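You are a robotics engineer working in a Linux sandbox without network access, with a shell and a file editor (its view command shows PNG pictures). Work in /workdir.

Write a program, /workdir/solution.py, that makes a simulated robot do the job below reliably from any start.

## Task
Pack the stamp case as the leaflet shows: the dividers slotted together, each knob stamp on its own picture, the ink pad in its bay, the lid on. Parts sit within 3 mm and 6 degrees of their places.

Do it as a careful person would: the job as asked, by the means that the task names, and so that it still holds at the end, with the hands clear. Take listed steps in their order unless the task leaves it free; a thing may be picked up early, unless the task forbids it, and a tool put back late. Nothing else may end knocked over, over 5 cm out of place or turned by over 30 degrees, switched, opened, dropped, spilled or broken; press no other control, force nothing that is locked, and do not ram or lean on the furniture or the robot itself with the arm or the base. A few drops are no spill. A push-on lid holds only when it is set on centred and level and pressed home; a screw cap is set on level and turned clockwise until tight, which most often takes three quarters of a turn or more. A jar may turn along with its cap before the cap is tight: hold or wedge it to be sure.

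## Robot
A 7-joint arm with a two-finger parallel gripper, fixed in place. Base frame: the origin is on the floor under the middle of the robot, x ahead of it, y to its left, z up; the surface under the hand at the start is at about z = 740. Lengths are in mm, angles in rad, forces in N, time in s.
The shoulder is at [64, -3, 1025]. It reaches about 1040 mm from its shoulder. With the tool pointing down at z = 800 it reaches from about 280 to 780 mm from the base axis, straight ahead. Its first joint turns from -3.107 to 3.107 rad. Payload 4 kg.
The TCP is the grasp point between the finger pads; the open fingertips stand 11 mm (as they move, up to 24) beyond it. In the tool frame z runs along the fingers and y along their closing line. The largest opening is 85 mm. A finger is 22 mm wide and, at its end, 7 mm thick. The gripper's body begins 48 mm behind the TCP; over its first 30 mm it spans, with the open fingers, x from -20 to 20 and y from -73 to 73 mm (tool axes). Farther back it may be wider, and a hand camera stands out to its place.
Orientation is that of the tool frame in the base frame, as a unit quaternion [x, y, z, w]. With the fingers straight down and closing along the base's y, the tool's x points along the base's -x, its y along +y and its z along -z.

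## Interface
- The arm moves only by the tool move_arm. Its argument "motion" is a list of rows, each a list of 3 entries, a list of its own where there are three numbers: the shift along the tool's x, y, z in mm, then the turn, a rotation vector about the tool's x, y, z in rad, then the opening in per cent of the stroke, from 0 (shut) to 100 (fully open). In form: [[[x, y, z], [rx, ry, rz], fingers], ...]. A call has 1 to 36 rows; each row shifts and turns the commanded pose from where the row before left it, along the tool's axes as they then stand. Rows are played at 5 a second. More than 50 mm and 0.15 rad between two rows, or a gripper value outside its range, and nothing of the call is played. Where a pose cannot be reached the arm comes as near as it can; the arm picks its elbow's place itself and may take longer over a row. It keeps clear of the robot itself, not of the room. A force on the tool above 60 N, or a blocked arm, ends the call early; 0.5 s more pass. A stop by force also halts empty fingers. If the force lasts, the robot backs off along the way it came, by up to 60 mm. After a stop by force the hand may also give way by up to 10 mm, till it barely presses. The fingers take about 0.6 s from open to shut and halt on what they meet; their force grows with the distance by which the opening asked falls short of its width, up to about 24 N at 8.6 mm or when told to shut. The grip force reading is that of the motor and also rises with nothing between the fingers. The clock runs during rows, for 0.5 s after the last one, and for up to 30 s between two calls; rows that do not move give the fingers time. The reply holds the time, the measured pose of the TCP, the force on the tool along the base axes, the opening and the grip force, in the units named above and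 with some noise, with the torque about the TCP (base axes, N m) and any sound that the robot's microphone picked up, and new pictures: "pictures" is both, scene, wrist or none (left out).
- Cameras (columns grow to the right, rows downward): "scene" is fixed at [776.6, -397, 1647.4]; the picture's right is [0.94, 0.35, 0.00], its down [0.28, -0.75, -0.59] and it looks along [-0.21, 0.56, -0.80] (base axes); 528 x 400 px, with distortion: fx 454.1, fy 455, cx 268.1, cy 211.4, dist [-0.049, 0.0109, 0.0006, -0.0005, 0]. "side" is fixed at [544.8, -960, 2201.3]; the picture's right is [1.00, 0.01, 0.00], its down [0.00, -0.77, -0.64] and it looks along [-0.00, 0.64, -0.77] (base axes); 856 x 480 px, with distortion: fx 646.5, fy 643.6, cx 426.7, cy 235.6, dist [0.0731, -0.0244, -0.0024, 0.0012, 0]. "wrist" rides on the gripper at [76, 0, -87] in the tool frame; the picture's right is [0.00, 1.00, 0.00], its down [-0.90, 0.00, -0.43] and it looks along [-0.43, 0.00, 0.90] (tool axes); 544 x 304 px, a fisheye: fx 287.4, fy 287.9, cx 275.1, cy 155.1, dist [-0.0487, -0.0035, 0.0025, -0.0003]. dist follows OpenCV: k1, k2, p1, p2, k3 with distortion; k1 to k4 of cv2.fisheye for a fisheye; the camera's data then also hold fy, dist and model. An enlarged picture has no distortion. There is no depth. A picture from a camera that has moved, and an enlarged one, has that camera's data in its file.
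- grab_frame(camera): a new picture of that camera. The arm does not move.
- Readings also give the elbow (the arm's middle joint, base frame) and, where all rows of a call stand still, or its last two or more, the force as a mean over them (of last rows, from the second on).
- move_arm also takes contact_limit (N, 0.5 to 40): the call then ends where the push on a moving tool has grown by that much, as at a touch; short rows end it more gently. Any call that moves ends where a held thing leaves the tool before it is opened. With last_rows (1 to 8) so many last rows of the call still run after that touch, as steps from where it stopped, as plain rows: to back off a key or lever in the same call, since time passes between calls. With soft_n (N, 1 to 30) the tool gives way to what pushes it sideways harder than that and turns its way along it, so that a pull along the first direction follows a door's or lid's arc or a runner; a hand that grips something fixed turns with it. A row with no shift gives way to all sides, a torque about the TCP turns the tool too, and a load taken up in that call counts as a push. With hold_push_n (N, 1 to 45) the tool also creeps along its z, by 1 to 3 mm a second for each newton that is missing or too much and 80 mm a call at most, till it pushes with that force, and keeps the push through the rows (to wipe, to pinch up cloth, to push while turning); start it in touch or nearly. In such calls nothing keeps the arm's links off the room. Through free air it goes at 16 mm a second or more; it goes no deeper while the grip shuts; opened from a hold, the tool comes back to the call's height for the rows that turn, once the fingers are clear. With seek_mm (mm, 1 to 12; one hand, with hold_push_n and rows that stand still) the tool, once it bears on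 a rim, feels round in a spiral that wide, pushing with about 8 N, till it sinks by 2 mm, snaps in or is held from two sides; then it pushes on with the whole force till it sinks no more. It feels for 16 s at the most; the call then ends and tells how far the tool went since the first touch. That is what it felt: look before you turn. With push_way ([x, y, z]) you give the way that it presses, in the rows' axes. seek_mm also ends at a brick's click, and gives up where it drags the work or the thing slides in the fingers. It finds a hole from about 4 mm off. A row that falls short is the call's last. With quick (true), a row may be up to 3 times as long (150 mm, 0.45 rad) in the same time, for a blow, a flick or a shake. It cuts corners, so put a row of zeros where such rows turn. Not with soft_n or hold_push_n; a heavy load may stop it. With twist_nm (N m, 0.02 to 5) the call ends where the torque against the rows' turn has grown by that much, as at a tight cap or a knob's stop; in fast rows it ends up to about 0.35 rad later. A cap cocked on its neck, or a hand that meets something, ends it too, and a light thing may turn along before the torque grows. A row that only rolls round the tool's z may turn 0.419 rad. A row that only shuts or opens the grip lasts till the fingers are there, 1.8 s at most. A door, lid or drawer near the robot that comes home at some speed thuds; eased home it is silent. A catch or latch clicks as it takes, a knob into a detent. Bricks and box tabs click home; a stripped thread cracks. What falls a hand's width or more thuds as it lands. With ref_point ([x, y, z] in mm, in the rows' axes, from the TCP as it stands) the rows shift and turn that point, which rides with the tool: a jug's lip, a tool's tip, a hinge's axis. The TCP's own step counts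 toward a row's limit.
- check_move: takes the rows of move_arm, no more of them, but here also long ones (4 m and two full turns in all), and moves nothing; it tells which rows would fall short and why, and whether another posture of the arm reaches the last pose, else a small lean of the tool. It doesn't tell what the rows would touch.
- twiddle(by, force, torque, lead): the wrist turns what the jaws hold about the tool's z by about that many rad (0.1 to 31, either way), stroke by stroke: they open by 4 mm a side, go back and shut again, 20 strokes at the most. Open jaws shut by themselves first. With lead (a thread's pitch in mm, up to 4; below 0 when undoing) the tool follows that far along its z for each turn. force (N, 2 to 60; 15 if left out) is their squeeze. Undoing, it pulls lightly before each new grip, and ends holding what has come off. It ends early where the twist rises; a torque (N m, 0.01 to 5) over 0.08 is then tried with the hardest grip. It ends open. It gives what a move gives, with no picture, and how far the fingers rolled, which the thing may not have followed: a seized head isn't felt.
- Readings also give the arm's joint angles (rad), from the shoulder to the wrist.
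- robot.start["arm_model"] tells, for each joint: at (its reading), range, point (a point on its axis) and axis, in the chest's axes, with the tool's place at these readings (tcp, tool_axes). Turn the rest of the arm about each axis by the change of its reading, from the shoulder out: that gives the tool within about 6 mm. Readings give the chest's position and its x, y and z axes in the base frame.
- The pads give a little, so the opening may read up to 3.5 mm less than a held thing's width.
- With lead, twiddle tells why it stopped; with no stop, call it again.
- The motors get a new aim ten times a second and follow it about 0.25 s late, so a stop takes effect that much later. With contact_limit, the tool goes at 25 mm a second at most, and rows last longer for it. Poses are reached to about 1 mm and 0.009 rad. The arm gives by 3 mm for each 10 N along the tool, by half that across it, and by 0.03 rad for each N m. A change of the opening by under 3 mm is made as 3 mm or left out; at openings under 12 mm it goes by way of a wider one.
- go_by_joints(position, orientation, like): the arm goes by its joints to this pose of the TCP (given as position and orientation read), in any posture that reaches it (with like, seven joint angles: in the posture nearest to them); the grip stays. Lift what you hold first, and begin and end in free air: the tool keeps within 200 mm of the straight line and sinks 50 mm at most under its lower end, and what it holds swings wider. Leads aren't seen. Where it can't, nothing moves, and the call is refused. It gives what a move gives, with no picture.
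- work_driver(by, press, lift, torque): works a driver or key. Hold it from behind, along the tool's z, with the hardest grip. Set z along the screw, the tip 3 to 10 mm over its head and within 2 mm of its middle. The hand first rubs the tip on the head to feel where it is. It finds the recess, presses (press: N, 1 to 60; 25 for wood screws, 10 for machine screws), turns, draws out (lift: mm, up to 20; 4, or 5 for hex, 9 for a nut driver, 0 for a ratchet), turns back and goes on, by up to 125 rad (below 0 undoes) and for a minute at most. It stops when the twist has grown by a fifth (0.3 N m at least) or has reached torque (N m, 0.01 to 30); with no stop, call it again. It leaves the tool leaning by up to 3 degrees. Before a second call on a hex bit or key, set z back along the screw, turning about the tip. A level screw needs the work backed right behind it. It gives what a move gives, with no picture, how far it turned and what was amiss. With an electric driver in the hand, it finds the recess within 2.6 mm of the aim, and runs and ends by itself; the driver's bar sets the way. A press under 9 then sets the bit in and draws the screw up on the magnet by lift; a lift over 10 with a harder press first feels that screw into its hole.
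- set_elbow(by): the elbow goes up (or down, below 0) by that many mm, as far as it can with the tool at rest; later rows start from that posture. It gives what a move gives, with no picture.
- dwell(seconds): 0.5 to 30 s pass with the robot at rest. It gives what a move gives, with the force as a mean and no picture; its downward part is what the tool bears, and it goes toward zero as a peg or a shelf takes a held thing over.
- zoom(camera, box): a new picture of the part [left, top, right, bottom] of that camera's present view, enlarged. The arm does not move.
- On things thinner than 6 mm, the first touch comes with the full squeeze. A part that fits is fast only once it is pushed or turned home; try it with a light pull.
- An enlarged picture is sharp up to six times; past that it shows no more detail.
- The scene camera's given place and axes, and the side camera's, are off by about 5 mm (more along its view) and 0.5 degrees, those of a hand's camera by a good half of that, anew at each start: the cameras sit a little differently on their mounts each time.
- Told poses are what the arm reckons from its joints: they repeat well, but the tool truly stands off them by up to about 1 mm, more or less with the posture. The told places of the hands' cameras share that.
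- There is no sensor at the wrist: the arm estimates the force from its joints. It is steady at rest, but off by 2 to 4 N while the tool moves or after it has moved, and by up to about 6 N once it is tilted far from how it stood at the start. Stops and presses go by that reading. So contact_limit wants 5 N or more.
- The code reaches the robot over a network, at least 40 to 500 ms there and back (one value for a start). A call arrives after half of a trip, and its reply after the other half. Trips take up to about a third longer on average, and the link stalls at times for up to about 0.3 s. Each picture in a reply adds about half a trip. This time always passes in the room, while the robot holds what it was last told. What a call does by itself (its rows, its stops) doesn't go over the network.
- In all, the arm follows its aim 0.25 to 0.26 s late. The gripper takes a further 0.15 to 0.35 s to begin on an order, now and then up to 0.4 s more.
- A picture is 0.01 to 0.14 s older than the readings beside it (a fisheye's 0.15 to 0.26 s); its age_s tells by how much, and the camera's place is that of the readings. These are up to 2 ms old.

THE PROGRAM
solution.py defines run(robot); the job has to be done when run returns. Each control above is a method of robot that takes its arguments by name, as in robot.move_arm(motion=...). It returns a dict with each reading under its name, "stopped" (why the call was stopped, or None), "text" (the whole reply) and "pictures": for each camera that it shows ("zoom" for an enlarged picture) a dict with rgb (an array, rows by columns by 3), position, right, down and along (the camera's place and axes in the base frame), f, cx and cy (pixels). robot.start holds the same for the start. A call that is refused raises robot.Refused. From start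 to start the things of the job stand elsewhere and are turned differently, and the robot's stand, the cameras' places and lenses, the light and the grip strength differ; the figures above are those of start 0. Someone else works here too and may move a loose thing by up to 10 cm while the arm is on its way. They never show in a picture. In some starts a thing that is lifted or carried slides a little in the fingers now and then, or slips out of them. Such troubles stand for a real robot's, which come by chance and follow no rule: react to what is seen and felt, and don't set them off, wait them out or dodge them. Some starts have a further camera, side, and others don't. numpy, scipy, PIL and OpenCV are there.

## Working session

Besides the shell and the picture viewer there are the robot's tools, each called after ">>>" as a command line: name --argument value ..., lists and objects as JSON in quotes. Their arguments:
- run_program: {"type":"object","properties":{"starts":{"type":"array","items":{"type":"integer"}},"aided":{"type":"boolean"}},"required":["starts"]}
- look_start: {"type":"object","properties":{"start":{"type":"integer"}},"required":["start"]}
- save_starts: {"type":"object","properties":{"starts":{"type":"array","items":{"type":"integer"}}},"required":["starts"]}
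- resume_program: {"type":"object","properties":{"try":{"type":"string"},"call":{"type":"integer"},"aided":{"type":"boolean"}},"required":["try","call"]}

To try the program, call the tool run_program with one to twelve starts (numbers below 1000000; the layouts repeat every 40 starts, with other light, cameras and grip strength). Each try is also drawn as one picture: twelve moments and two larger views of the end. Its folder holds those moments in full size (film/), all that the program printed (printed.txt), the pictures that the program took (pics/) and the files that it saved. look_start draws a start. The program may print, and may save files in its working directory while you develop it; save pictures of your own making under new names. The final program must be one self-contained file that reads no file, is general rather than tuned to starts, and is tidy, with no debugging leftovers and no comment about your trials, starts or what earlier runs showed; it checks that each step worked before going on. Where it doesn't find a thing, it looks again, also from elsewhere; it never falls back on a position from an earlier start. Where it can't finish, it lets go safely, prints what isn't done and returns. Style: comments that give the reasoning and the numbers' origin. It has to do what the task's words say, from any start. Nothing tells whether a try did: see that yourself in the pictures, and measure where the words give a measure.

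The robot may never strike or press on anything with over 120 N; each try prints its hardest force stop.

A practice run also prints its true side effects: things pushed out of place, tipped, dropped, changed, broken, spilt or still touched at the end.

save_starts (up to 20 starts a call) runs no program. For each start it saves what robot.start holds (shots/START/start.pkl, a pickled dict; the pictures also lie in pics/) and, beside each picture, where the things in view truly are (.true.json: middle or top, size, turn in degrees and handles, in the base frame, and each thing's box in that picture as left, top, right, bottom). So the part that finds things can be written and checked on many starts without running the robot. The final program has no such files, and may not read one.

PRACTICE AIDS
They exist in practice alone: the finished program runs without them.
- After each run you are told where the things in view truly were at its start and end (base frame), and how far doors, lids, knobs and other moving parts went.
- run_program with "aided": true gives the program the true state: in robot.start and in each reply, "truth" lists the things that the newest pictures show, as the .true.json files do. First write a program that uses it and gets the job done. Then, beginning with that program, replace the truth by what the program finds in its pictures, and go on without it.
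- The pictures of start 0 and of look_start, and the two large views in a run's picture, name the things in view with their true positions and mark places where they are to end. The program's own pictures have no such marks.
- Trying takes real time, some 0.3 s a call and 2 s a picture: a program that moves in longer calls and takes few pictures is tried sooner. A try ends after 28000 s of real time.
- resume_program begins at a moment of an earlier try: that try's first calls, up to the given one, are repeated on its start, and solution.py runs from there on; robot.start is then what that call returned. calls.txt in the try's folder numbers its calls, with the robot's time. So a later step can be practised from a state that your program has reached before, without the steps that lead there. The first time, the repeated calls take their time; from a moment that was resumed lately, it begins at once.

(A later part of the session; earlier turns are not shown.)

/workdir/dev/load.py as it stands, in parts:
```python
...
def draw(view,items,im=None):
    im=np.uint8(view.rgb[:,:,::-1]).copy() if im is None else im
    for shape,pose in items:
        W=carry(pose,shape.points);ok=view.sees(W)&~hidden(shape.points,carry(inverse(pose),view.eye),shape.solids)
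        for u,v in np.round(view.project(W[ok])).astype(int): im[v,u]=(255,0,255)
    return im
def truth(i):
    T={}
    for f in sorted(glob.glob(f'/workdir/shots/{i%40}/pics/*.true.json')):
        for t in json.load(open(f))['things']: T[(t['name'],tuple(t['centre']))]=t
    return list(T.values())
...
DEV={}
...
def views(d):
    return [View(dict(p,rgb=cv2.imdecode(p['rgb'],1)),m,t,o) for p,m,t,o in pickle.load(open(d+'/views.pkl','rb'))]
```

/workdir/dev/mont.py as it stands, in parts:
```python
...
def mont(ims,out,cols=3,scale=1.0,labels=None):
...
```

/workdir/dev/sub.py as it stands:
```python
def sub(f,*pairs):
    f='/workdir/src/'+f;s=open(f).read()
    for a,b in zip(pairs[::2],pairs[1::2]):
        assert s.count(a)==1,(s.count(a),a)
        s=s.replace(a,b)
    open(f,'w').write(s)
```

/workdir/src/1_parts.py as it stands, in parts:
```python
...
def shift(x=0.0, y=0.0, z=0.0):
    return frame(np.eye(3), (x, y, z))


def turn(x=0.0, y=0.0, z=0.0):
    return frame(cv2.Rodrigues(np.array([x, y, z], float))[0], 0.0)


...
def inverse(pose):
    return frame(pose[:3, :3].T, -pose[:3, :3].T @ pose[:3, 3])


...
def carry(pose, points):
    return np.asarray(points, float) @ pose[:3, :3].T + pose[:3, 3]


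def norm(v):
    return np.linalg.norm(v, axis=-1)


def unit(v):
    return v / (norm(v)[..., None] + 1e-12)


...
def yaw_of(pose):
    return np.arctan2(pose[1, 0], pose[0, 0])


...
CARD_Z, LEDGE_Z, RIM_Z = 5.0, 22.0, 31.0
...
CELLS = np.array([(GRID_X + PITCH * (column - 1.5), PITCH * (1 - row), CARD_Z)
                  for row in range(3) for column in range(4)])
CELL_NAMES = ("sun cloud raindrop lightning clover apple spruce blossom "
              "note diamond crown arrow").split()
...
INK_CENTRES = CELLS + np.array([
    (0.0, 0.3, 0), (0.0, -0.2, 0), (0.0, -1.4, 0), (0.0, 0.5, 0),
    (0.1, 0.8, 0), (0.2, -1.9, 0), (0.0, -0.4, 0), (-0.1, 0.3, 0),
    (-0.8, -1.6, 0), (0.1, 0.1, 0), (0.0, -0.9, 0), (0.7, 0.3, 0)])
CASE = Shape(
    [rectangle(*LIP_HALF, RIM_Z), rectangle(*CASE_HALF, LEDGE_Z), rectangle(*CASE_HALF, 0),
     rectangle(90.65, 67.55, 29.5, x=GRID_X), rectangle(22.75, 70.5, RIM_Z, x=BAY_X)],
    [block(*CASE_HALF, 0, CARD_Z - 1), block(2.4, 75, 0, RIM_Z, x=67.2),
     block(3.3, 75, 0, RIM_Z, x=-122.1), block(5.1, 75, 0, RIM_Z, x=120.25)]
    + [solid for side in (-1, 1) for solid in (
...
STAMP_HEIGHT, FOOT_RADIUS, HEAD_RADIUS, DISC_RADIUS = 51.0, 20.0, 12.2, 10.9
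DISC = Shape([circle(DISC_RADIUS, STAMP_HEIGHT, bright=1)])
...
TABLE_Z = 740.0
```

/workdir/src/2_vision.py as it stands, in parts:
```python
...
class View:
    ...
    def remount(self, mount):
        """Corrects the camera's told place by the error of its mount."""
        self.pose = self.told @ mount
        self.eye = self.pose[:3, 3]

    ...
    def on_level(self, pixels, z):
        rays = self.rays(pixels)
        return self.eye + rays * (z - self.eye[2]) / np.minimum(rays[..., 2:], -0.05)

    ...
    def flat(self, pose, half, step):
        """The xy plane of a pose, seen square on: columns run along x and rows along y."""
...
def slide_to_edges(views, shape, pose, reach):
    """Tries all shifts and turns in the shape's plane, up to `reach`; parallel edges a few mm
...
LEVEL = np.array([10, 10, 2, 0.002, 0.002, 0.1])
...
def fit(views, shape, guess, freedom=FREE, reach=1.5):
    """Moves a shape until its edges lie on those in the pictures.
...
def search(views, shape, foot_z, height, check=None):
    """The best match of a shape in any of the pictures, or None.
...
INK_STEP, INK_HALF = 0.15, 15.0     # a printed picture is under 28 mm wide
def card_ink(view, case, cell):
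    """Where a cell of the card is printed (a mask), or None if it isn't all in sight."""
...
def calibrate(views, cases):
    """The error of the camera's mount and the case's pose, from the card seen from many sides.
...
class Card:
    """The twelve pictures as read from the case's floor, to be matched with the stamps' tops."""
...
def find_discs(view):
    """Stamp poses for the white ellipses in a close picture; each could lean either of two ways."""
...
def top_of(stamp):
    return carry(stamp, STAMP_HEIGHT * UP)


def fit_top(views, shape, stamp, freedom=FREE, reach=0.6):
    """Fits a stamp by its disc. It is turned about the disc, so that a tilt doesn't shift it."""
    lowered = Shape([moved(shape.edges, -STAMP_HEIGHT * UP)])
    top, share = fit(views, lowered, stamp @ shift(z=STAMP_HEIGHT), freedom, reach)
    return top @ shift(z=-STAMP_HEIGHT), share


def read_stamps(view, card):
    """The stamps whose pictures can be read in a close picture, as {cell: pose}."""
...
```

```bash
cd /workdir && cat src/3_arm.py src/4_job.py dev/hooks.py dev/load.py dev/build.sh dev/sub.py
```

```text
# ---------------------------------------------------------------------------- the arm

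class Failure(Exception):
    """A step didn't work; the text says how."""


class Dropped(Failure):
    """The held part has left the fingers."""


# From robot.start["arm_model"]: the shoulder, upper arm, forearm, and wrist to TCP.
SHOULDER = np.array([60.0, 0.0, 1025.0])
UPPER_ARM, FOREARM, HAND = 420.8, 314.4, 309.5
STROKE = 85.0
FINGERS_DOWN = turn(x=np.pi)
SKYLINE = 815.0     # 8 mm over the tallest loose things: packed stamps and the lid's handle


def posture(tool):
    """With the elbow up: spare reach in mm, the wrist's bend and the hand's roll."""
    way = carry(tool, -HAND * UP) - SHOULDER
    distance = norm(way)
    at_wrist = np.arccos(np.clip((FOREARM ** 2 + distance ** 2 - UPPER_ARM ** 2)
                                 / (2 * FOREARM * distance), -1, 1))
    forearm = carry(turn(*at_wrist * unit(np.cross(UP, way))), unit(way))
    hinge = swing(forearm, tool[:3, 2])
    roll = np.arctan2(hinge @ tool[:3, 0], -hinge @ tool[:3, 1])
    return UPPER_ARM + FOREARM - distance, norm(hinge), roll


def in_reach(tool):
    """Keeps a margin to the straight and the folded arm, and to the wrist's limits of 2.04, 3.05."""
    spare, bend, roll = posture(tool)
    return 10 < spare < 450 and 0.15 < bend < 1.92 and abs(roll) < 2.75


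def to_polar(tool):
    """Bearing, radius and height of the TCP, the hand's yaw from the bearing, and its lean."""
    x, y, _ = tool[:3, 3] - SHOULDER
    bearing = np.arctan2(y, x)
    facing = turn(z=-bearing) @ tool
    lean = swing(-UP, facing[:3, 2])
    roll = posture(tool)[2]
    yaw = roll + wrap(yaw_of(turn(*-lean) @ facing) - roll)
    return np.array([bearing, np.hypot(x, y), tool[2, 3], yaw, lean[0], lean[1]])


def from_polar(bearing, radius, z, yaw, lean_x, lean_y):
    return (shift(*SHOULDER[:2]) @ turn(z=bearing) @ shift(radius, 0, z) @ turn(lean_x, lean_y)
            @ turn(z=yaw) @ FINGERS_DOWN)


def raised(pose, by):
    return shift(z=by) @ pose


class Arm:
    """Moves to absolute poses and takes pictures with the hand camera."""

    def __init__(self, robot):
        self.robot, self.reply = robot, robot.start
        self.aim = self.pose            # rows count from the commanded pose, not the measured one
        self.opening = STROKE
        self.mount = np.eye(4)
        self.lens = robot.start["pictures"]["wrist"]
        self.camera = inverse(self.pose) @ camera_pose(self.lens)

    @property
    def pose(self):
        return frame(Rotation.from_quat(self.reply["orientation"]).as_matrix(),
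                     self.reply["position"])

    @property
    def width(self):
        return self.reply["grip_width"]

    @property
    def force(self):
        return np.array(self.reply["contact_force"])

    def play(self, poses, **options):
        """Runs through the poses, one row each. Returns why it was stopped, or None."""
        for first in range(0, len(poses), 36):
            batch = poses[first:first + 36]
            steps = [between(a, b) for a, b in zip([self.aim] + batch, batch)]
            self.reply = self.robot.move_arm(
                motion=[[s[:3].tolist(), s[3:].tolist(), 100 * self.opening / STROKE]
                        for s in steps], **options)
            self.aim = batch[-1]
            if self.reply["stopped"]:
                log('   STOP', self.reply["stopped"], show(self.pose), self.force, self.width)  #DEV
                self.aim = self.pose
                return self.reply["stopped"]
        return None

    def straight(self, goal, step=15.0, **options):
        """A straight move, at most `step` mm and a matching turn to a row."""
        start, way = self.aim, between(self.aim, goal)
        count = int(max(norm(way[:3]) / step, norm(way[3:]) / min(0.012 * step, 0.14))) + 1
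        return self.play([start @ nudge(way * (k + 1) / count) for k in range(count)], **options)

    def arc(self, goal, step=45.0):
        """A move round the base that starts and ends gently. The hand turns the way that keeps
        its last joint off the limits."""
        start, end = to_polar(self.aim), to_polar(goal)
        for count in itertools.count(1):
            shares = 0.5 - 0.5 * np.cos(np.linspace(0, np.pi, count + 1))
            poses = [from_polar(*(start + (end - start) * share)) for share in shares]
            steps = np.array([between(a, b) for a, b in zip(poses, poses[1:])])
            if norm(steps[:, :3]).max() < step and norm(steps[:, 3:]).max() < 0.145:
                break
        stopped = self.play(poses[1:] + [goal])
        miss = between(goal, self.pose)
        if stopped or norm(miss[:3]) > 6 or norm(miss[3:]) > 0.05:
            log('   arc miss', miss, self.reply['joint angles'])  #DEV
            self.aim = self.pose
            raise Failure(f"the arm didn't get there ({stopped or 'out of reach'})")

    def settle(self, goal, tolerance=0.4, lever=60.0):
        """Trims the aim until the tool is on the goal sideways and in yaw. The joints stick by
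        about 0.5 mm and 0.005 rad, but their readings are good to a fifth of that."""
        for _ in range(8):
            pose = self.pose
            slip = (goal[:3, 3] - pose[:3, 3]) * [1, 1, 0.5]
            twist = (pose[:3, :3] @ between(pose, goal)[3:]) * [0.4, 0.4, 1]
            if max(norm(slip), lever * norm(twist)) < tolerance:
                break
            self.play([frame(turn(*0.6 * twist)[:3, :3] @ self.aim[:3, :3],
                             self.aim[:3, 3] + 0.7 * slip)])
        log('   settle', _, slip, twist * 1000)  #DEV

    def grip(self, opening):
        self.opening = float(np.clip(opening, 0, STROKE))
        self.play([self.aim] * 2)

    def raise_elbow(self):
        """Turning the hand swings the elbow out, which would use up the wrist's bend."""
        if abs(self.reply["joint angles"][2]) > 0.6:
            self.reply = self.robot.set_elbow(by=300)
            log('   elbow', self.reply["joint angles"], between(self.aim, self.pose))  #DEV

    def look(self, points=None):
        """An enlarged picture that holds the points; without any, one of 80 degrees across."""
        height, width = self.lens["rgb"].shape[:2]
        middle = np.array([self.lens["cx"], self.lens["cy"]])
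        low, high = np.array([middle[0] - 172, 0]), np.array([middle[0] + 172, height])
        if points is not None:
            local = carry(inverse(self.pose @ self.camera @ self.mount), points)
            angle = np.arctan2(norm(local[:, :2]), local[:, 2])
            radius = self.lens["f"] * angle * (1 + self.lens["dist"][0] * angle ** 2)
            pixels = middle + unit(local[:, :2]) * radius[:, None]
            # The fisheye's far rim would stretch the picture until nothing is left of its middle.
            low = np.clip(pixels.min(0), [width / 2 - 185, 0], [width / 2 + 140, height - 45])
            high = np.clip(pixels.max(0), low + 45, [width / 2 + 185, height])
        reply = self.robot.zoom(camera="wrist", box=[int(v) for v in (*low, *high)])
        return View(reply["pictures"]["zoom"], self.mount, self.pose, self.width)

    def viewpoint(self, target, distance, yaw=0.0, lean=0.0):
        """A tool pose that shows the target clear of the fingers. `yaw` counts from the camera
        facing the robot; the hand leans outward as far as it has to for its reach."""
        x, y, _ = target - SHOULDER
        sight = self.camera[:3, 3] + distance * np.array([-np.sin(0.25), 0, np.cos(0.25)])
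        for outward in np.arange(lean, 1.2, 0.05):
            tool = from_polar(np.arctan2(y, x), np.hypot(x, y), target[2], yaw, 0, -outward)
            tool = tool @ shift(*-sight)
            tool = raised(tool, max(0.0, SKYLINE + 35 + 40 * np.sin(outward) - tool[2, 3]))
            if in_reach(tool):
                return tool
        raise Failure("there is no place to look from")


# ---------------------------------------------------------------------------- the job

def around(point, radius):
    return point + circle(radius, 0, 12)[:, :3]


class Job:
    def __init__(self, robot):
        self.arm = Arm(robot)
        scene = robot.start["pictures"]["scene"]
        x, y, _ = (scene["position"] - SHOULDER
                   + scene["along"] * (TABLE_Z - scene["position"][2]) / scene["along"][2])
        self.bearing = np.arctan2(y, x)

    def survey(self):
        arm = self.arm
        bearings = self.bearing + 0.27 * np.arange(-3, 4)
        if to_polar(arm.aim)[0] > self.bearing:
            bearings = bearings[::-1]
        views = []
        for bearing in bearings:
            arm.arc(from_polar(bearing, 590, 1060, 0, 0, -0.5))
            views.append(arm.look())
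        return views

    def prepare(self):
        arm = self.arm
        survey = self.survey()
        case = search(survey, CASE, TABLE_Z + 5, RIM_Z, check_case)
        log('case', show(case))
        views, cases = [], []
        for yaw, distance, lean in ((0, 330, 0.1), (-1.2, 230, 0), (-2.3, 260, 0), (-0.6, 200, 0), (0, 220, 0.55),
                                    (0.6, 200, 0), (1.3, 300, 0.3), (2.3, 230, 0)):
            arm.arc(arm.viewpoint(carry(case, (GRID_X, 0, CARD_Z)), distance, yaw, lean))
            view = arm.look(carry(case, rectangle(100, 75, 20, GRID_X)[:, :3]))
            seen, share = fit([view], CASE, slide_to_edges([view], CASE, case, 12), LEVEL * [1, 1, 3, 1, 1, 1], reach=2.5)
            log(show(seen), share, arm.reply['joint angles'], np.array(posture(arm.pose)))
            views.append(view)
            cases.append(seen)
        arm.mount, self.case, misfit = calibrate(views, cases)
        log('cal', between(np.eye(4), arm.mount) * [1, 1, 1, 1e3, 1e3, 1e3], show(self.case), misfit, len(DEV['cal'][0]))
        self.card = Card(views, self.case)
        for view in survey:
            view.remount(arm.mount)
        z = self.case[2, 3]
        rack = search(survey, rack_shape(RACK_SLOTS), z, 30)
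        pad = search(survey, PAD, z, PAD_HEIGHT, check_pad)
        lid = search(survey, LID, z, LID_HEIGHT, check_lid)
        log('rack', show(rack), 'pad', show(pad), 'lid', show(lid), self.card.white)
        stamps = spot_stamps(survey, self.card.white)
        log(len(stamps), np.bincount([c for _, c in stamps]))
        arm.raise_elbow()
        for top, channel in stamps:
            for yaw in (0.8, -0.8):
                arm.arc(arm.viewpoint(top, 150, yaw))
                log(top, channel)
                read_stamps(arm.look(around(top, 32)), self.card)


def run(robot):
    Job(robot).prepare()

import pickle as _pk, traceback as _tb
np.set_printoptions(suppress=True,precision=2,linewidth=200)
DEV={};_views=[];_log=[]
def show(p): return None if p is None else '[%.1f %.1f %.1f | yaw %.1f tilt %.1f]'%(*p[:3,3],np.degrees(yaw_of(p)),np.degrees(tilt_of(p)))
def log(*a):
    with open('log.txt','a') as f: print('c%d v%d'%(DEV.get('n',0),len(_views)-1),*[round(x,2) if isinstance(x,float) else x for x in a],file=f)
_vi=View.__init__
def _init(s,picture,mount,tool,opening):
    _views.append((dict(picture,rgb=cv2.imencode('.jpg',picture['rgb'],[1,97,cv2.IMWRITE_JPEG_SAMPLING_FACTOR,cv2.IMWRITE_JPEG_SAMPLING_FACTOR_444])[1]),mount,tool,opening));_vi(s,picture,mount,tool,opening)
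View.__init__=_init
class _Count:
    def __init__(s,r): s._r=r
    def __getattr__(s,k):
        f=getattr(s._r,k)
        if k in('start','Refused'): return f
        def g(**kw):
            DEV['n']=DEV.get('n',0)+1;r=f(**kw)
            if r.get('truth'): DEV['truth']=r['truth']
            for l in r['text'].split('\n'):
                if 'sound' in l or 'heard' in l: log('   SOUND',l)
            return r
        return g
_run=run
def run(robot):
    try: _run(_Count(robot))
    except Exception: log(_tb.format_exc());print(_tb.format_exc()[-600:])
    _pk.dump(_views,open('views.pkl','wb'));_pk.dump(DEV.get('keep'),open('keep.pkl','wb'))
import sys,glob,pickle,json,time;sys.path.insert(0,'/workdir/dev')
from mont import mont
for _f in sorted(glob.glob('/workdir/src/*.py')): exec(compile(open(_f).read(),_f,'exec'))
np.set_printoptions(suppress=True,precision=2,linewidth=170)
def old(d,mount=np.eye(4)):
    return {p['tag']:View(p,mount,frame(p['tR'],p['tp']),p['grip']) for p in pickle.load(open(d+'/pics.pkl','rb')) if 'dist' not in p}
def draw(view,items,im=None):
    im=np.uint8(view.rgb[:,:,::-1]).copy() if im is None else im
    for shape,pose in items:
        W=carry(pose,shape.points);ok=view.sees(W)&~hidden(shape.points,carry(inverse(pose),view.eye),shape.solids)
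        for u,v in np.round(view.project(W[ok])).astype(int): im[v,u]=(255,0,255)
    return im
def truth(i):
    T={}
    for f in sorted(glob.glob(f'/workdir/shots/{i%40}/pics/*.true.json')):
        for t in json.load(open(f))['things']: T[(t['name'],tuple(t['centre']))]=t
    return list(T.values())
def show(p): return '[%.1f %.1f %.1f | yaw %.1f tilt %.1f]'%(*p[:3,3],np.degrees(yaw_of(p)),np.degrees(tilt_of(p)))
DEV={}
def log(*a):
    if DEV.get('verbose'): print(*a)
def views(d):
    return [View(dict(p,rgb=cv2.imdecode(p['rgb'],1)),m,t,o) for p,m,t,o in pickle.load(open(d+'/views.pkl','rb'))]
#!/bin/bash
cd /workdir
if [ "$1" = dev ]; then cat src/*.py dev/hooks.py $2 > solution.py; else cat src/*.py | grep -v '#DEV$' > solution.py; fi
python3 -m py_compile solution.py && wc -l solution.py
def sub(f,*pairs):
    f='/workdir/src/'+f;s=open(f).read()
    for a,b in zip(pairs[::2],pairs[1::2]):
        assert s.count(a)==1,(s.count(a),a)
        s=s.replace(a,b)
    open(f,'w').write(s)
```

View /workdir/start0/pics/000_scene.png

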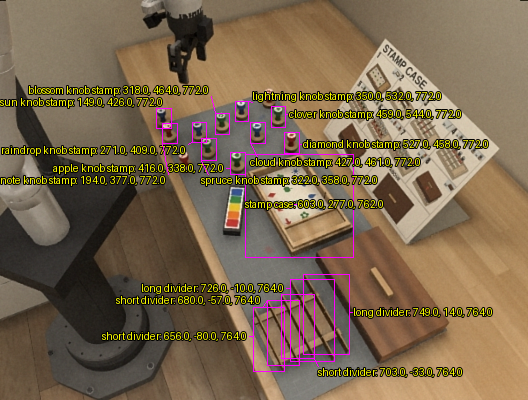

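```bash
cd /workdir && ls runs runs/008* && cat runs/008*/log.txt | head -30; cat dev/mont.py; ls v | tail -50
```

```text
runs:
003_start0
004_start0
005_start0
006_start0
007_start16
007_start19
007_start2
007_start37
007_start5
007_start7
008_start3

runs/008_start3:
calls.txt
film
film.png
keep.pkl
log.txt
pics
printed.txt
solution.py
views.pkl
c14 v6 case [633.8 242.2 746.0 | yaw -45.6 tilt 0.0]
c16 v7 [631.3 240.8 743.6 | yaw -45.6 tilt 0.0] 0.93 [0.656, 0.681, 0.445, 1.136, -0.3, 1.283, 0.199] [110.61   1.25   0.01]
c18 v8 [638.1 237.4 748.4 | yaw -45.6 tilt 0.0] 0.83 [0.768, 0.895, 0.677, 1.122, -0.538, 1.286, -0.897] [106.54   1.2   -1.23]
c20 v9 [634.2 235.5 743.7 | yaw -45.6 tilt 0.0] 0.77 [0.805, 0.956, 0.904, 0.998, -0.703, 1.456, -1.932] [83.49  1.32 -2.31]
c22 v10 [628.1 244.8 743.6 | yaw -45.6 tilt 0.0] 0.79 [0.714, 0.867, 0.52, 1.22, -0.428, 1.161, -0.34] [126.51   1.1   -0.62]
c22 v10 Traceback (most recent call last):
  File "solution.py", line 942, in run
    try: _run(_Count(robot))
         ~~~~^^^^^^^^^^^^^^^
  File "solution.py", line 916, in run
    Job(robot).prepare()
    ~~~~~~~~~~~~~~~~~~^^
  File "solution.py", line 889, in prepare
    arm.arc(arm.viewpoint(carry(case, (GRID_X, 0, CARD_Z)), distance, yaw, lean))
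            ~~~~~~~~~~~~~^^^^^^^^^^^^^^^^^^^^^^^^^^^^^^^^^^^^^^^^^^^^^^^^^^^^^^^
  File "solution.py", line 853, in viewpoint
    raise Failure("there is no place to look from")
<run_path>.Failure: there is no place to look from

import sys,cv2,numpy as np
def mont(ims,out,cols=3,scale=1.0,labels=None):
    ims=[cv2.resize(i,None,fx=scale,fy=scale,interpolation=cv2.INTER_CUBIC) if scale!=1 else i for i in ims]
    ims=[cv2.cvtColor(i,cv2.COLOR_GRAY2BGR) if i.ndim==2 else i for i in ims]
    h=max(i.shape[0] for i in ims);w=max(i.shape[1] for i in ims)
    rows=(len(ims)+cols-1)//cols
    M=np.zeros((rows*h,min(cols,len(ims))*w,3),np.uint8)
    for k,i in enumerate(ims):
        M[k//cols*h:k//cols*h+i.shape[0],k%cols*w:k%cols*w+i.shape[1]]=i
        if labels: cv2.putText(M,str(labels[k]),(k%cols*w+3,k//cols*h+14),0,0.45,(0,255,255),1)
    cv2.imwrite(out,M)
if __name__=='__main__':
    mont([cv2.imread(f) for f in sys.argv[4:]],sys.argv[1],int(sys.argv[2]),float(sys.argv[3]),[f.split('/')[-1] for f in sys.argv[4:]])
a.jpg
b.jpg
scenes0.jpg
scenes1.jpg
scenes2.jpg
scenes3.jpg
```

```bash
cd /workdir && python3 - <<'E'
import sys;sys.path.insert(0,'dev')
from sub import sub
sub('3_arm.py','''        for outward in np.arange(lean, 1.2, 0.05):
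''','''        for outward in sorted(np.arange(-8, 24) * 0.05, key=lambda angle: abs(angle - lean)):
''','''40 * np.sin(outward)''','''40 * abs(outward)''',
'''facing the robot; the hand leans outward as far as it has to for its reach."""''','''facing the robot; the hand leans outward by `lean`, or as its reach demands."""')
sub('4_job.py','(0, 220, 0.55)','(0, 220, 0.35)')
E
dev/build.sh dev
```

```text
944 solution.py  File "<stdin>", line 6
    '''facing the robot; the hand leans outward as far as it has to for its reach."""''','''facing the robot; the hand leans outward by `lean`, or as its reach demands."""')
                                                                                         ^
SyntaxError: unterminated triple-quoted string literal (detected at line 7)
```

>>> run_program --starts '[3]'

```text
start 3: the program ran to its end; ended at 43 s after 22 calls; force stops 0; side effects: none; picture: runs/009_start3/film.png
truly, at the start (base frame, mm): stamp case middle [631.0, 237.0, 762.0], turned -45.0 degrees; long divider middle [751.0, -52.0, 764.0], turned -45.0 degrees; long divider middle [775.0, -29.0, 764.0], turned -45.0 degrees; short divider middle [681.0, -122.0, 764.0], turned -45.0 degrees; short divider middle [704.0, -99.0, 764.0], turned -45.0 degrees; short divider middle [728.0, -75.0, 764.0], turned -45.0 degrees; sun knob stamp middle [275.0, 510.0, 769.0], turned -55.0 degrees; cloud knob stamp middle [366.0, 322.0, 772.0], turned -130.0 degrees; raindrop knob stamp middle [272.0, 399.0, 772.0], turned 135.0 degrees; lightning knob stamp middle [524.0, 484.0, 772.0], turned -129.0 degrees; clover knob stamp middle [463.0, 535.0, 772.0], turned 17.0 degrees; apple knob stamp middle [456.0, 322.0, 772.0], turned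 -36.0 degrees; spruce knob stamp middle [447.0, 423.0, 772.0], turned -111.0 degrees; blossom knob stamp middle [400.0, 260.0, 772.0], turned -55.0 degrees; note knob stamp middle [346.0, 579.0, 769.0], turned 145.0 degrees; diamond knob stamp middle [364.0, 411.0, 772.0], turned 163.0 degrees
truly, at the end (base frame, mm): stamp case middle [631.0, 237.0, 762.0], turned -45.0 degrees; long divider middle [751.0, -52.0, 764.0], turned -45.0 degrees; long divider middle [775.0, -29.0, 764.0], turned -45.0 degrees; short divider middle [681.0, -122.0, 764.0], turned -45.0 degrees; short divider middle [704.0, -99.0, 764.0], turned -45.0 degrees; short divider middle [728.0, -75.0, 764.0], turned -45.0 degrees; sun knob stamp middle [275.0, 510.0, 769.0], turned -55.0 degrees; cloud knob stamp middle [366.0, 322.0, 772.0], turned -130.0 degrees; raindrop knob stamp middle [272.0, 399.0, 772.0], turned 135.0 degrees; lightning knob stamp middle [524.0, 484.0, 772.0], turned -129.0 degrees; clover knob stamp middle [463.0, 535.0, 772.0], turned 17.0 degrees; apple knob stamp middle [456.0, 322.0, 772.0], turned -36.0 degrees; spruce knob stamp middle [447.0, 423.0, 772.0], turned -111.0 degrees; blossom knob stamp middle [400.0, 260.0, 772.0], turned -55.0 degrees; note knob stamp middle [346.0, 579.0, 769.0], turned 145.0 degrees; diamond knob stamp middle [364.0, 411.0, 772.0], turned 163.0 degrees
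Traceback (most recent call last):
  File "solution.py", line 942, in run
    try: _run(_Count(robot))
         ~~~~^^^^^^^^^^^^^^^
  File "solution.py", line 916, in run
    Job(robot).prepare()
    ~~~~~~~~~~~~~~~~~~^^
  File "solution.py", line 889, in prepare
    arm.arc(arm.viewpoint(carry(case, (GRID_X, 0, CARD_Z)), distance, yaw, lean))
            ~~~~~~~~~~~~~^^^^^^^^^^^^^^^^^^^^^^^^^^^^^^^^^^^^^^^^^^^^^^^^^^^^^^^
  File "solution.py", line 853, in viewpoint
    raise Failure("there is no place to look from")
<run_path>.Failure: there is no place to look from
```

```bash
cd /workdir && python3 - <<'E'
import sys;sys.path.insert(0,'dev')
from sub import sub
sub('3_arm.py','''        for outward in np.arange(lean, 1.2, 0.05):
''','''        for outward in sorted(np.arange(-8, 24) * 0.05, key=lambda angle: abs(angle - lean)):
''','40 * np.sin(outward)','40 * abs(outward)',
'the hand leans outward as far as it has to for its reach.','the hand leans outward by `lean`, or as its reach demands.')
sub('4_job.py','(0, 220, 0.55)','(0, 220, 0.35)')
E
dev/build.sh dev
```

```text
944 solution.py
```

>>> run_program --starts '[3]'

```text
start 3: the program ran to its end; ended at 149 s after 62 calls; force stops 0; side effects: none; picture: runs/010_start3/film.png
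truly, at the start (base frame, mm): stamp case middle [631.0, 237.0, 762.0], turned -45.0 degrees; long divider middle [751.0, -52.0, 764.0], turned -45.0 degrees; long divider middle [775.0, -29.0, 764.0], turned -45.0 degrees; short divider middle [681.0, -122.0, 764.0], turned -45.0 degrees; short divider middle [704.0, -99.0, 764.0], turned -45.0 degrees; short divider middle [728.0, -75.0, 764.0], turned -45.0 degrees; sun knob stamp middle [275.0, 510.0, 769.0], turned -55.0 degrees; cloud knob stamp middle [366.0, 322.0, 772.0], turned -130.0 degrees; raindrop knob stamp middle [272.0, 399.0, 772.0], turned 135.0 degrees; lightning knob stamp middle [524.0, 484.0, 772.0], turned -129.0 degrees; clover knob stamp middle [463.0, 535.0, 772.0], turned 17.0 degrees; apple knob stamp middle [456.0, 322.0, 772.0], turned -36.0 degrees; spruce knob stamp middle [447.0, 423.0, 772.0], turned -111.0 degrees; blossom knob stamp middle [400.0, 260.0, 772.0], turned -55.0 degrees; note knob stamp middle [346.0, 579.0, 769.0], turned 145.0 degrees; diamond knob stamp middle [364.0, 411.0, 772.0], turned 163.0 degrees
truly, at the end (base frame, mm): stamp case middle [631.0, 237.0, 762.0], turned -45.0 degrees; long divider middle [751.0, -52.0, 764.0], turned -45.0 degrees; long divider middle [775.0, -29.0, 764.0], turned -45.0 degrees; short divider middle [681.0, -122.0, 764.0], turned -45.0 degrees; short divider middle [704.0, -99.0, 764.0], turned -45.0 degrees; short divider middle [728.0, -75.0, 764.0], turned -45.0 degrees; sun knob stamp middle [275.0, 510.0, 769.0], turned -55.0 degrees; cloud knob stamp middle [366.0, 322.0, 772.0], turned -130.0 degrees; raindrop knob stamp middle [272.0, 399.0, 772.0], turned 135.0 degrees; lightning knob stamp middle [524.0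, 484.0, 772.0], turned -129.0 degrees; clover knob stamp middle [463.0, 535.0, 772.0], turned 17.0 degrees; apple knob stamp middle [456.0, 322.0, 772.0], turned -36.0 degrees; spruce knob stamp middle [447.0, 423.0, 772.0], turned -111.0 degrees; blossom knob stamp middle [400.0, 260.0, 772.0], turned -55.0 degrees; note knob stamp middle [346.0, 579.0, 769.0], turned 145.0 degrees; diamond knob stamp middle [364.0, 411.0, 772.0], turned 163.0 degrees
```

```bash
cd /workdir && cat runs/010*/log.txt
```

```text
c14 v6 case [633.8 242.0 745.8 | yaw -45.6 tilt 0.0]
c16 v7 [631.4 240.9 743.8 | yaw -45.6 tilt 0.0] 0.92 [0.648, 0.674, 0.424, 1.143, -0.284, 1.276, 0.194] [111.94   1.25   0.  ]
c18 v8 [634.8 238.6 744.2 | yaw -45.5 tilt 0.0] 0.98 [0.761, 0.894, 0.658, 1.122, -0.518, 1.283, -0.911] [106.7    1.2   -1.23]
c20 v9 [634.2 235.5 743.7 | yaw -45.6 tilt 0.0] 0.77 [0.798, 0.953, 0.885, 0.995, -0.686, 1.45, -1.943] [82.98  1.32 -2.32]
c22 v10 [627.9 244.9 743.3 | yaw -45.6 tilt 0.0] 0.78 [0.719, 0.871, 0.524, 1.218, -0.426, 1.161, -0.34] [126.4    1.1   -0.63]
c24 v11 [631.6 241.0 744.4 | yaw -45.5 tilt 0.1] 0.95 [0.627, 0.576, 0.281, 1.815, -0.38, 0.443, 0.346] [272.49   0.42   0.01]
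c26 v12 [628.6 239.6 743.7 | yaw -45.6 tilt 0.1] 0.89 [0.518, 0.84, 0.22, 1.206, -0.185, 1.115, 0.749] [125.69   1.1    0.62]
c28 v13 [628.1 238.9 743.4 | yaw -45.6 tilt 0.0] 0.82 [0.456, 0.475, 0.03, 1.628, -0.023, 0.738, 1.319] [224.2    0.74   1.3 ]
c30 v14 [629.5 234.5 743.8 | yaw -45.6 tilt 0.1] 0.98 [0.34, 0.906, -0.188, 0.974, 0.154, 1.272, 2.238] [85.13  1.26  2.32]
c30 v14 cal [ 3.33  0.87 -3.38 -5.78 -0.3   1.6 ] [631.1 237.1 747.1 | yaw -45.7 tilt 0.2] 0.23 88
c30 v14 rack [725.3 -71.1 747.4 | yaw -45.6 tilt 0.0] pad [490.6 154.0 748.5 | yaw -68.5 tilt 0.0] lid [871.1 58.9 747.5 | yaw 134.4 tilt 0.0] [1.06 1.01 0.93]
c30 v14 8 [3 2 3]
c31 v14 [270.12 516.05 796.  ] 2
c33 v15 [270.12 516.05 796.  ] 2
c35 v16 [462.91 536.08 796.  ] 1
c36 v17    disc clover [0.89 0.58 0.42] [462.8 535.8 749.2 | yaw 16.0 tilt 0.1]
c36 v17    disc clover [0.86 0.65 0.36] [463.6 510.3 756.2 | yaw 13.0 tilt 30.6]
c37 v17 [462.91 536.08 796.  ] 1
c38 v18    disc clover [0.96 0.6  0.33] [463.3 535.3 748.9 | yaw 16.2 tilt 0.2]
c38 v18    disc clover [0.95 0.57 0.39] [438.0 533.2 755.6 | yaw 17.1 tilt 30.1]
c39 v18 [341.37 585.11 796.  ] 0
c40 v19    disc note [0.96 0.84 0.17] [350.5 573.8 747.5 | yaw 144.0 tilt 16.8]
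c40 v19    disc note [0.95 0.8  0.08] [342.7 569.5 747.5 | yaw 143.3 tilt 18.0]
c41 v19 [341.37 585.11 796.  ] 0
c42 v20    disc note [0.8  0.6  0.17] [310.1 588.1 756.5 | yaw 137.5 tilt 39.4]
c42 v20    disc note [0.96 0.85 0.58] [351.1 574.6 747.1 | yaw 144.3 tilt 15.7]
c43 v20 [270.84 400.47 796.  ] 2
c44 v21    disc raindrop [0.97 0.71 0.36] [272.5 400.1 749.4 | yaw 137.5 tilt 0.5]
c44 v21    disc raindrop [0.95 0.71 0.33] [278.0 376.0 755.8 | yaw 140.2 tilt 29.6]
c45 v21 [270.84 400.47 796.  ] 2
c46 v22    disc raindrop [0.97 0.71 0.42] [272.8 400.2 749.2 | yaw 137.4 tilt 0.5]
c46 v22    disc raindrop [0.96 0.69 0.47] [248.9 394.2 755.3 | yaw 127.5 tilt 28.9]
c47 v22 [560.04 403.26 796.  ] 0
c48 v23    disc crown [0.92 0.64 0.39] [559.7 403.0 749.2 | yaw 43.9 tilt 0.5]
c48 v23    disc crown [0.89 0.62 0.31] [555.1 378.1 755.7 | yaw 46.1 tilt 29.9]
c49 v23 [560.04 403.26 796.  ] 0
c50 v24    disc crown [0.95 0.71 0.39] [535.7 406.5 755.8 | yaw 48.8 tilt 29.9]
c50 v24    disc crown [0.94 0.65 0.39] [560.2 402.1 749.1 | yaw 44.7 tilt 0.1]
c51 v24 [363.25 412.21 796.  ] 0
c52 v25    disc diamond [0.96 0.72 0.36] [364.6 412.4 749.2 | yaw 166.7 tilt 0.3]
c52 v25    disc diamond [0.96 0.72 0.31] [367.4 387.4 755.9 | yaw 165.2 tilt 29.8]
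c53 v25 [363.25 412.21 796.  ] 0
c54 v26    disc diamond [0.96 0.71 0.36] [364.8 411.7 749.2 | yaw 166.5 tilt 0.2]
c54 v26    disc diamond [0.95 0.77 0.36] [340.2 410.1 755.5 | yaw 159.5 tilt 29.1]
c55 v26 [524.09 485.68 796.  ] 2
c56 v27    disc lightning [0.9  0.9  0.31] [524.4 485.0 748.9 | yaw -128.9 tilt 0.8]
c56 v27    disc lightning [0.87 0.73 0.31] [522.2 459.9 755.5 | yaw -136.3 tilt 29.9]
c57 v27 [524.09 485.68 796.  ] 2
c58 v28    disc lightning [0.92 0.91 0.33] [524.9 484.6 749.2 | yaw -128.9 tilt 0.8]
c58 v28    disc lightning [0.92 0.82 0.28] [499.6 486.5 755.3 | yaw 54.7 tilt 29.4]
c59 v28 [454.89 323.3  796.  ] 1
c60 v29    disc apple [0.93 0.59 0.47] [456.1 323.0 748.9 | yaw -33.8 tilt 0.1]
c60 v29    disc apple [0.92 0.61 0.5 ] [452.7 298.3 755.5 | yaw -33.2 tilt 29.7]
c61 v29 [454.89 323.3  796.  ] 1
c62 v30    disc apple [0.89 0.66 0.44] [432.5 326.9 755.3 | yaw -37.0 tilt 29.1]
c62 v30    disc apple [0.91 0.59 0.44] [456.5 322.5 748.9 | yaw -34.0 tilt 0.1]
```

```bash
cd /workdir && cat > dev/cardof.py <<'E'
def cardof(V,first=7,n=8):
    case = search(V[:7], CASE, TABLE_Z + 5, RIM_Z, check_case)
    vs=V[first:first+n];cases=[]
    for view in vs:
        cases.append(fit([view], CASE, slide_to_edges([view], CASE, case, 12), LEVEL * [1, 1, 3, 1, 1, 1], reach=2.5)[0])
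    mount,case,mis=calibrate(vs,cases)
    for v in V: v.remount(mount)
    return mount,case,Card(vs,case)
E
cat > /tmp/a.py <<'E'
exec(open('/workdir/dev/load.py').read());exec(open('/workdir/dev/cardof.py').read())
V=views('runs/010_start3')
mount,case,card=cardof(V)
S,E=DEV['cal']
for c in range(12):
    e=[carry(inverse(case),v.on_level(p,carry(case,INK_CENTRES[c])[2]))-INK_CENTRES[c] for v,cell,p in S if cell==c]
    print(CELL_NAMES[c],len(e),np.mean(e,0)[:2],np.std(e,0)[:2])
ims=[]
for k in (15,16,17,19,21,23,25,27,29):
    f=read_stamps(V[k],card)
    ims.append(draw(V[k],[(card.stamps[c],p) for c,p in f.items()])[72:472,72:472])
mont(ims,'v/a.jpg',3,1.0)
E
python3 /tmp/a.py
```

```text
sun 8 [-0.05 -0.2 ] [0.22 0.12]
cloud 8 [-0.21  0.03] [0.1  0.12]
raindrop 8 [ 0.02 -0.03] [0.13 0.16]
lightning 7 [-0.07 -0.21] [0.11 0.09]
clover 8 [-0.16  0.04] [0.15 0.08]
apple 8 [-0.13 -0.07] [0.12 0.09]
spruce 8 [ 0.08 -0.09] [0.09 0.05]
blossom 8 [0.14 0.06] [0.14 0.06]
note 8 [0.12 0.51] [0.16 0.11]
diamond 8 [-0.01  0.05] [0.12 0.1 ]
crown 8 [ 0.16 -0.03] [0.1  0.07]
arrow 8 [0.05 0.04] [0.13 0.05]
```

View /workdir/v/a.jpg

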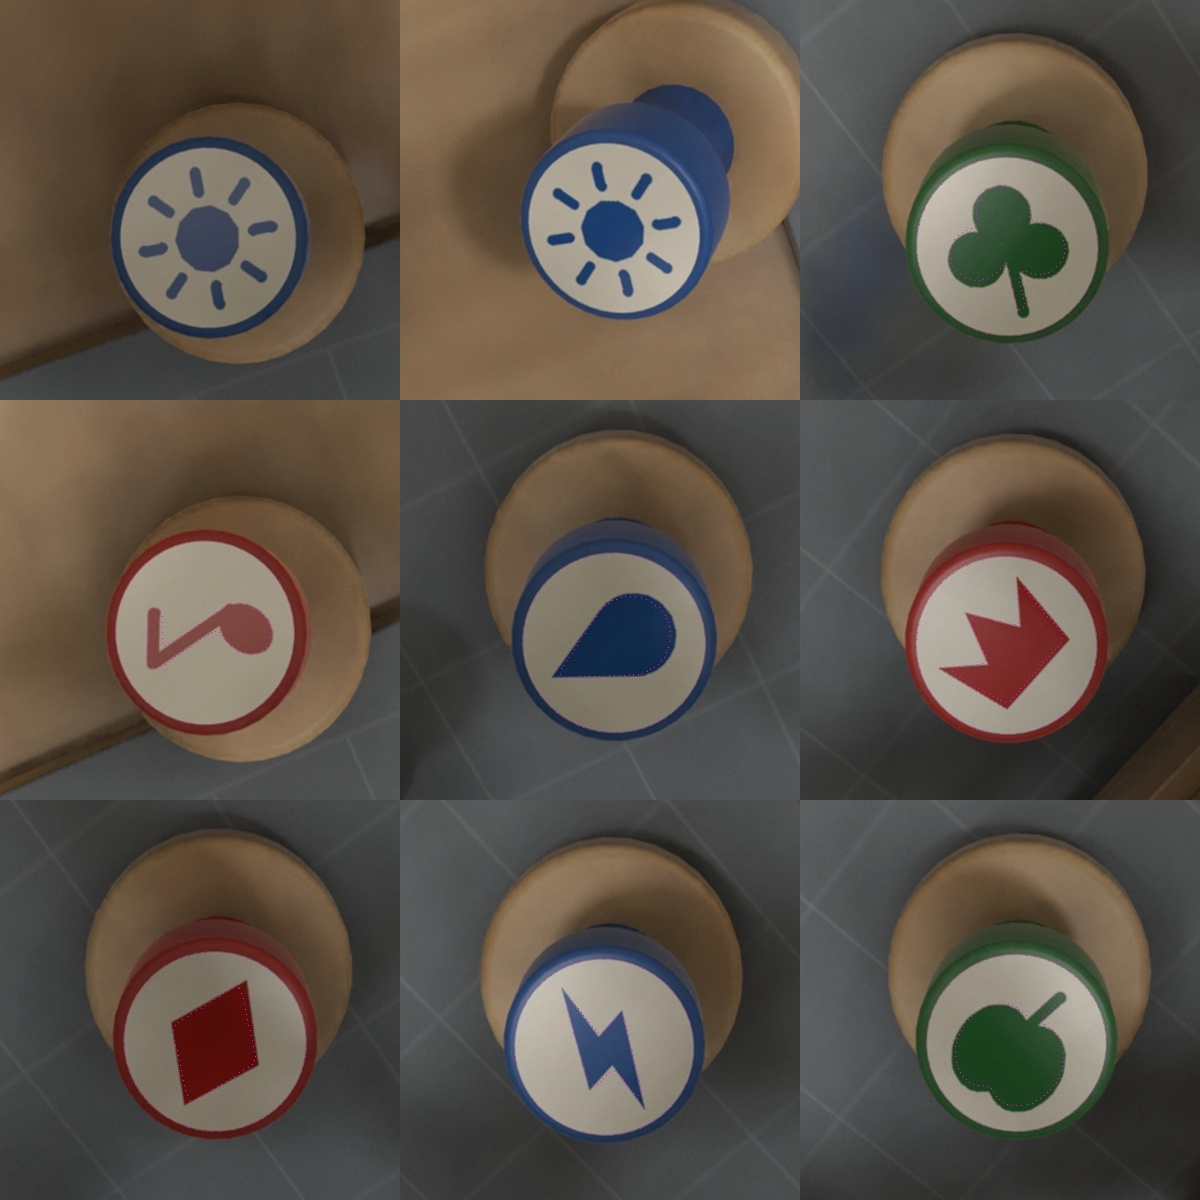

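```bash
cd /workdir && cat > /tmp/a.py <<'E'
exec(open('/workdir/dev/load.py').read());exec(open('/workdir/dev/cardof.py').read())
V=views('runs/010_start3')
mount,case,card=cardof(V)
ims=[];ims2=[];ims3=[]
for c in range(12):
    im=np.mean([v.flat(case@shift(*CELLS[c]),INK_HALF,INK_STEP) for v in V[7:15]],0)
    masks=[m for m in (card_ink(v,case,c) for v in V[7:15]) if m is not None]
    ims.append(np.uint8(im[::-1,:,::-1]));ims2.append(np.uint8(255*np.mean(masks,0))[::-1])
T={t['name'].split()[0]:t for t in truth(3)}
for k in (17,19,21,23,25,27,29):
    (c,p),=read_stamps(V[k],card).items() or [(None,None)]
    if c is None: continue
    ps=[fit_top([V[k]],DISC,q)[0] for q in find_discs(V[k])];p0=min(ps,key=tilt_of)
    ps=[fit_top([V[k+1]],DISC,q)[0] for q in find_discs(V[k+1])];p1=min(ps,key=tilt_of)
    a=unit(top_of(p0)-V[k].eye);b=unit(top_of(p1)-V[k+1].eye)
    s=np.linalg.lstsq(np.c_[a,-b],V[k+1].eye-V[k].eye,rcond=None)[0]
    print(CELL_NAMES[c],V[k].eye+a*s[0],V[k+1].eye+b*s[1],s[0]/norm(top_of(p0)-V[k].eye)*DISC_RADIUS)
    t=T.get(CELL_NAMES[c])
    if t: 
        p0=p0@turn(z=np.radians(t['turn_deg'] if 'turn_deg' in t else [v for kk,v in t.items() if 'turn' in kk or 'yaw' in kk][0])-yaw_of(p0))
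        ims3.append(np.uint8(V[k].flat(p0@shift(z=STAMP_HEIGHT),INK_HALF*.72,INK_STEP*.72)[::-1,:,::-1]))
print(t)
mont(ims[:6]+ims2[:6]+ims[6:]+ims2[6:]+ims3,'v/a.jpg',6,1.0)
E
python3 /tmp/a.py
```

```text
clover [462.72 535.29 798.42] [462.77 535.35 798.4 ] 11.033167966822623
note [341.31 584.68 794.39] [341.18 584.47 794.44] 11.04076692031755
raindrop [272.13 399.65 798.92] [272.17 399.73 798.9 ] 11.005777884578988
crown [559.98 402.29 798.67] [559.9  402.23 798.69] 11.003899434914846
diamond [364.4  411.83 798.79] [364.22 411.62 798.84] 10.99964986584239
lightning [523.8  484.55 798.67] [523.82 484.57 798.67] 10.98999348439856
apple [456.07 322.52 798.25] [456.15 322.58 798.24] 11.02229053899137
{'name': 'apple knob stamp', 'centre': [456.0, 322.0, 772.0], 'size': [40.0, 40.0, 51.0], 'yaw': -36.0, 'tilt': 0, 'foot_top_z': [747.0, 798.0], 'box': [285, 148, 316, 189]}
```

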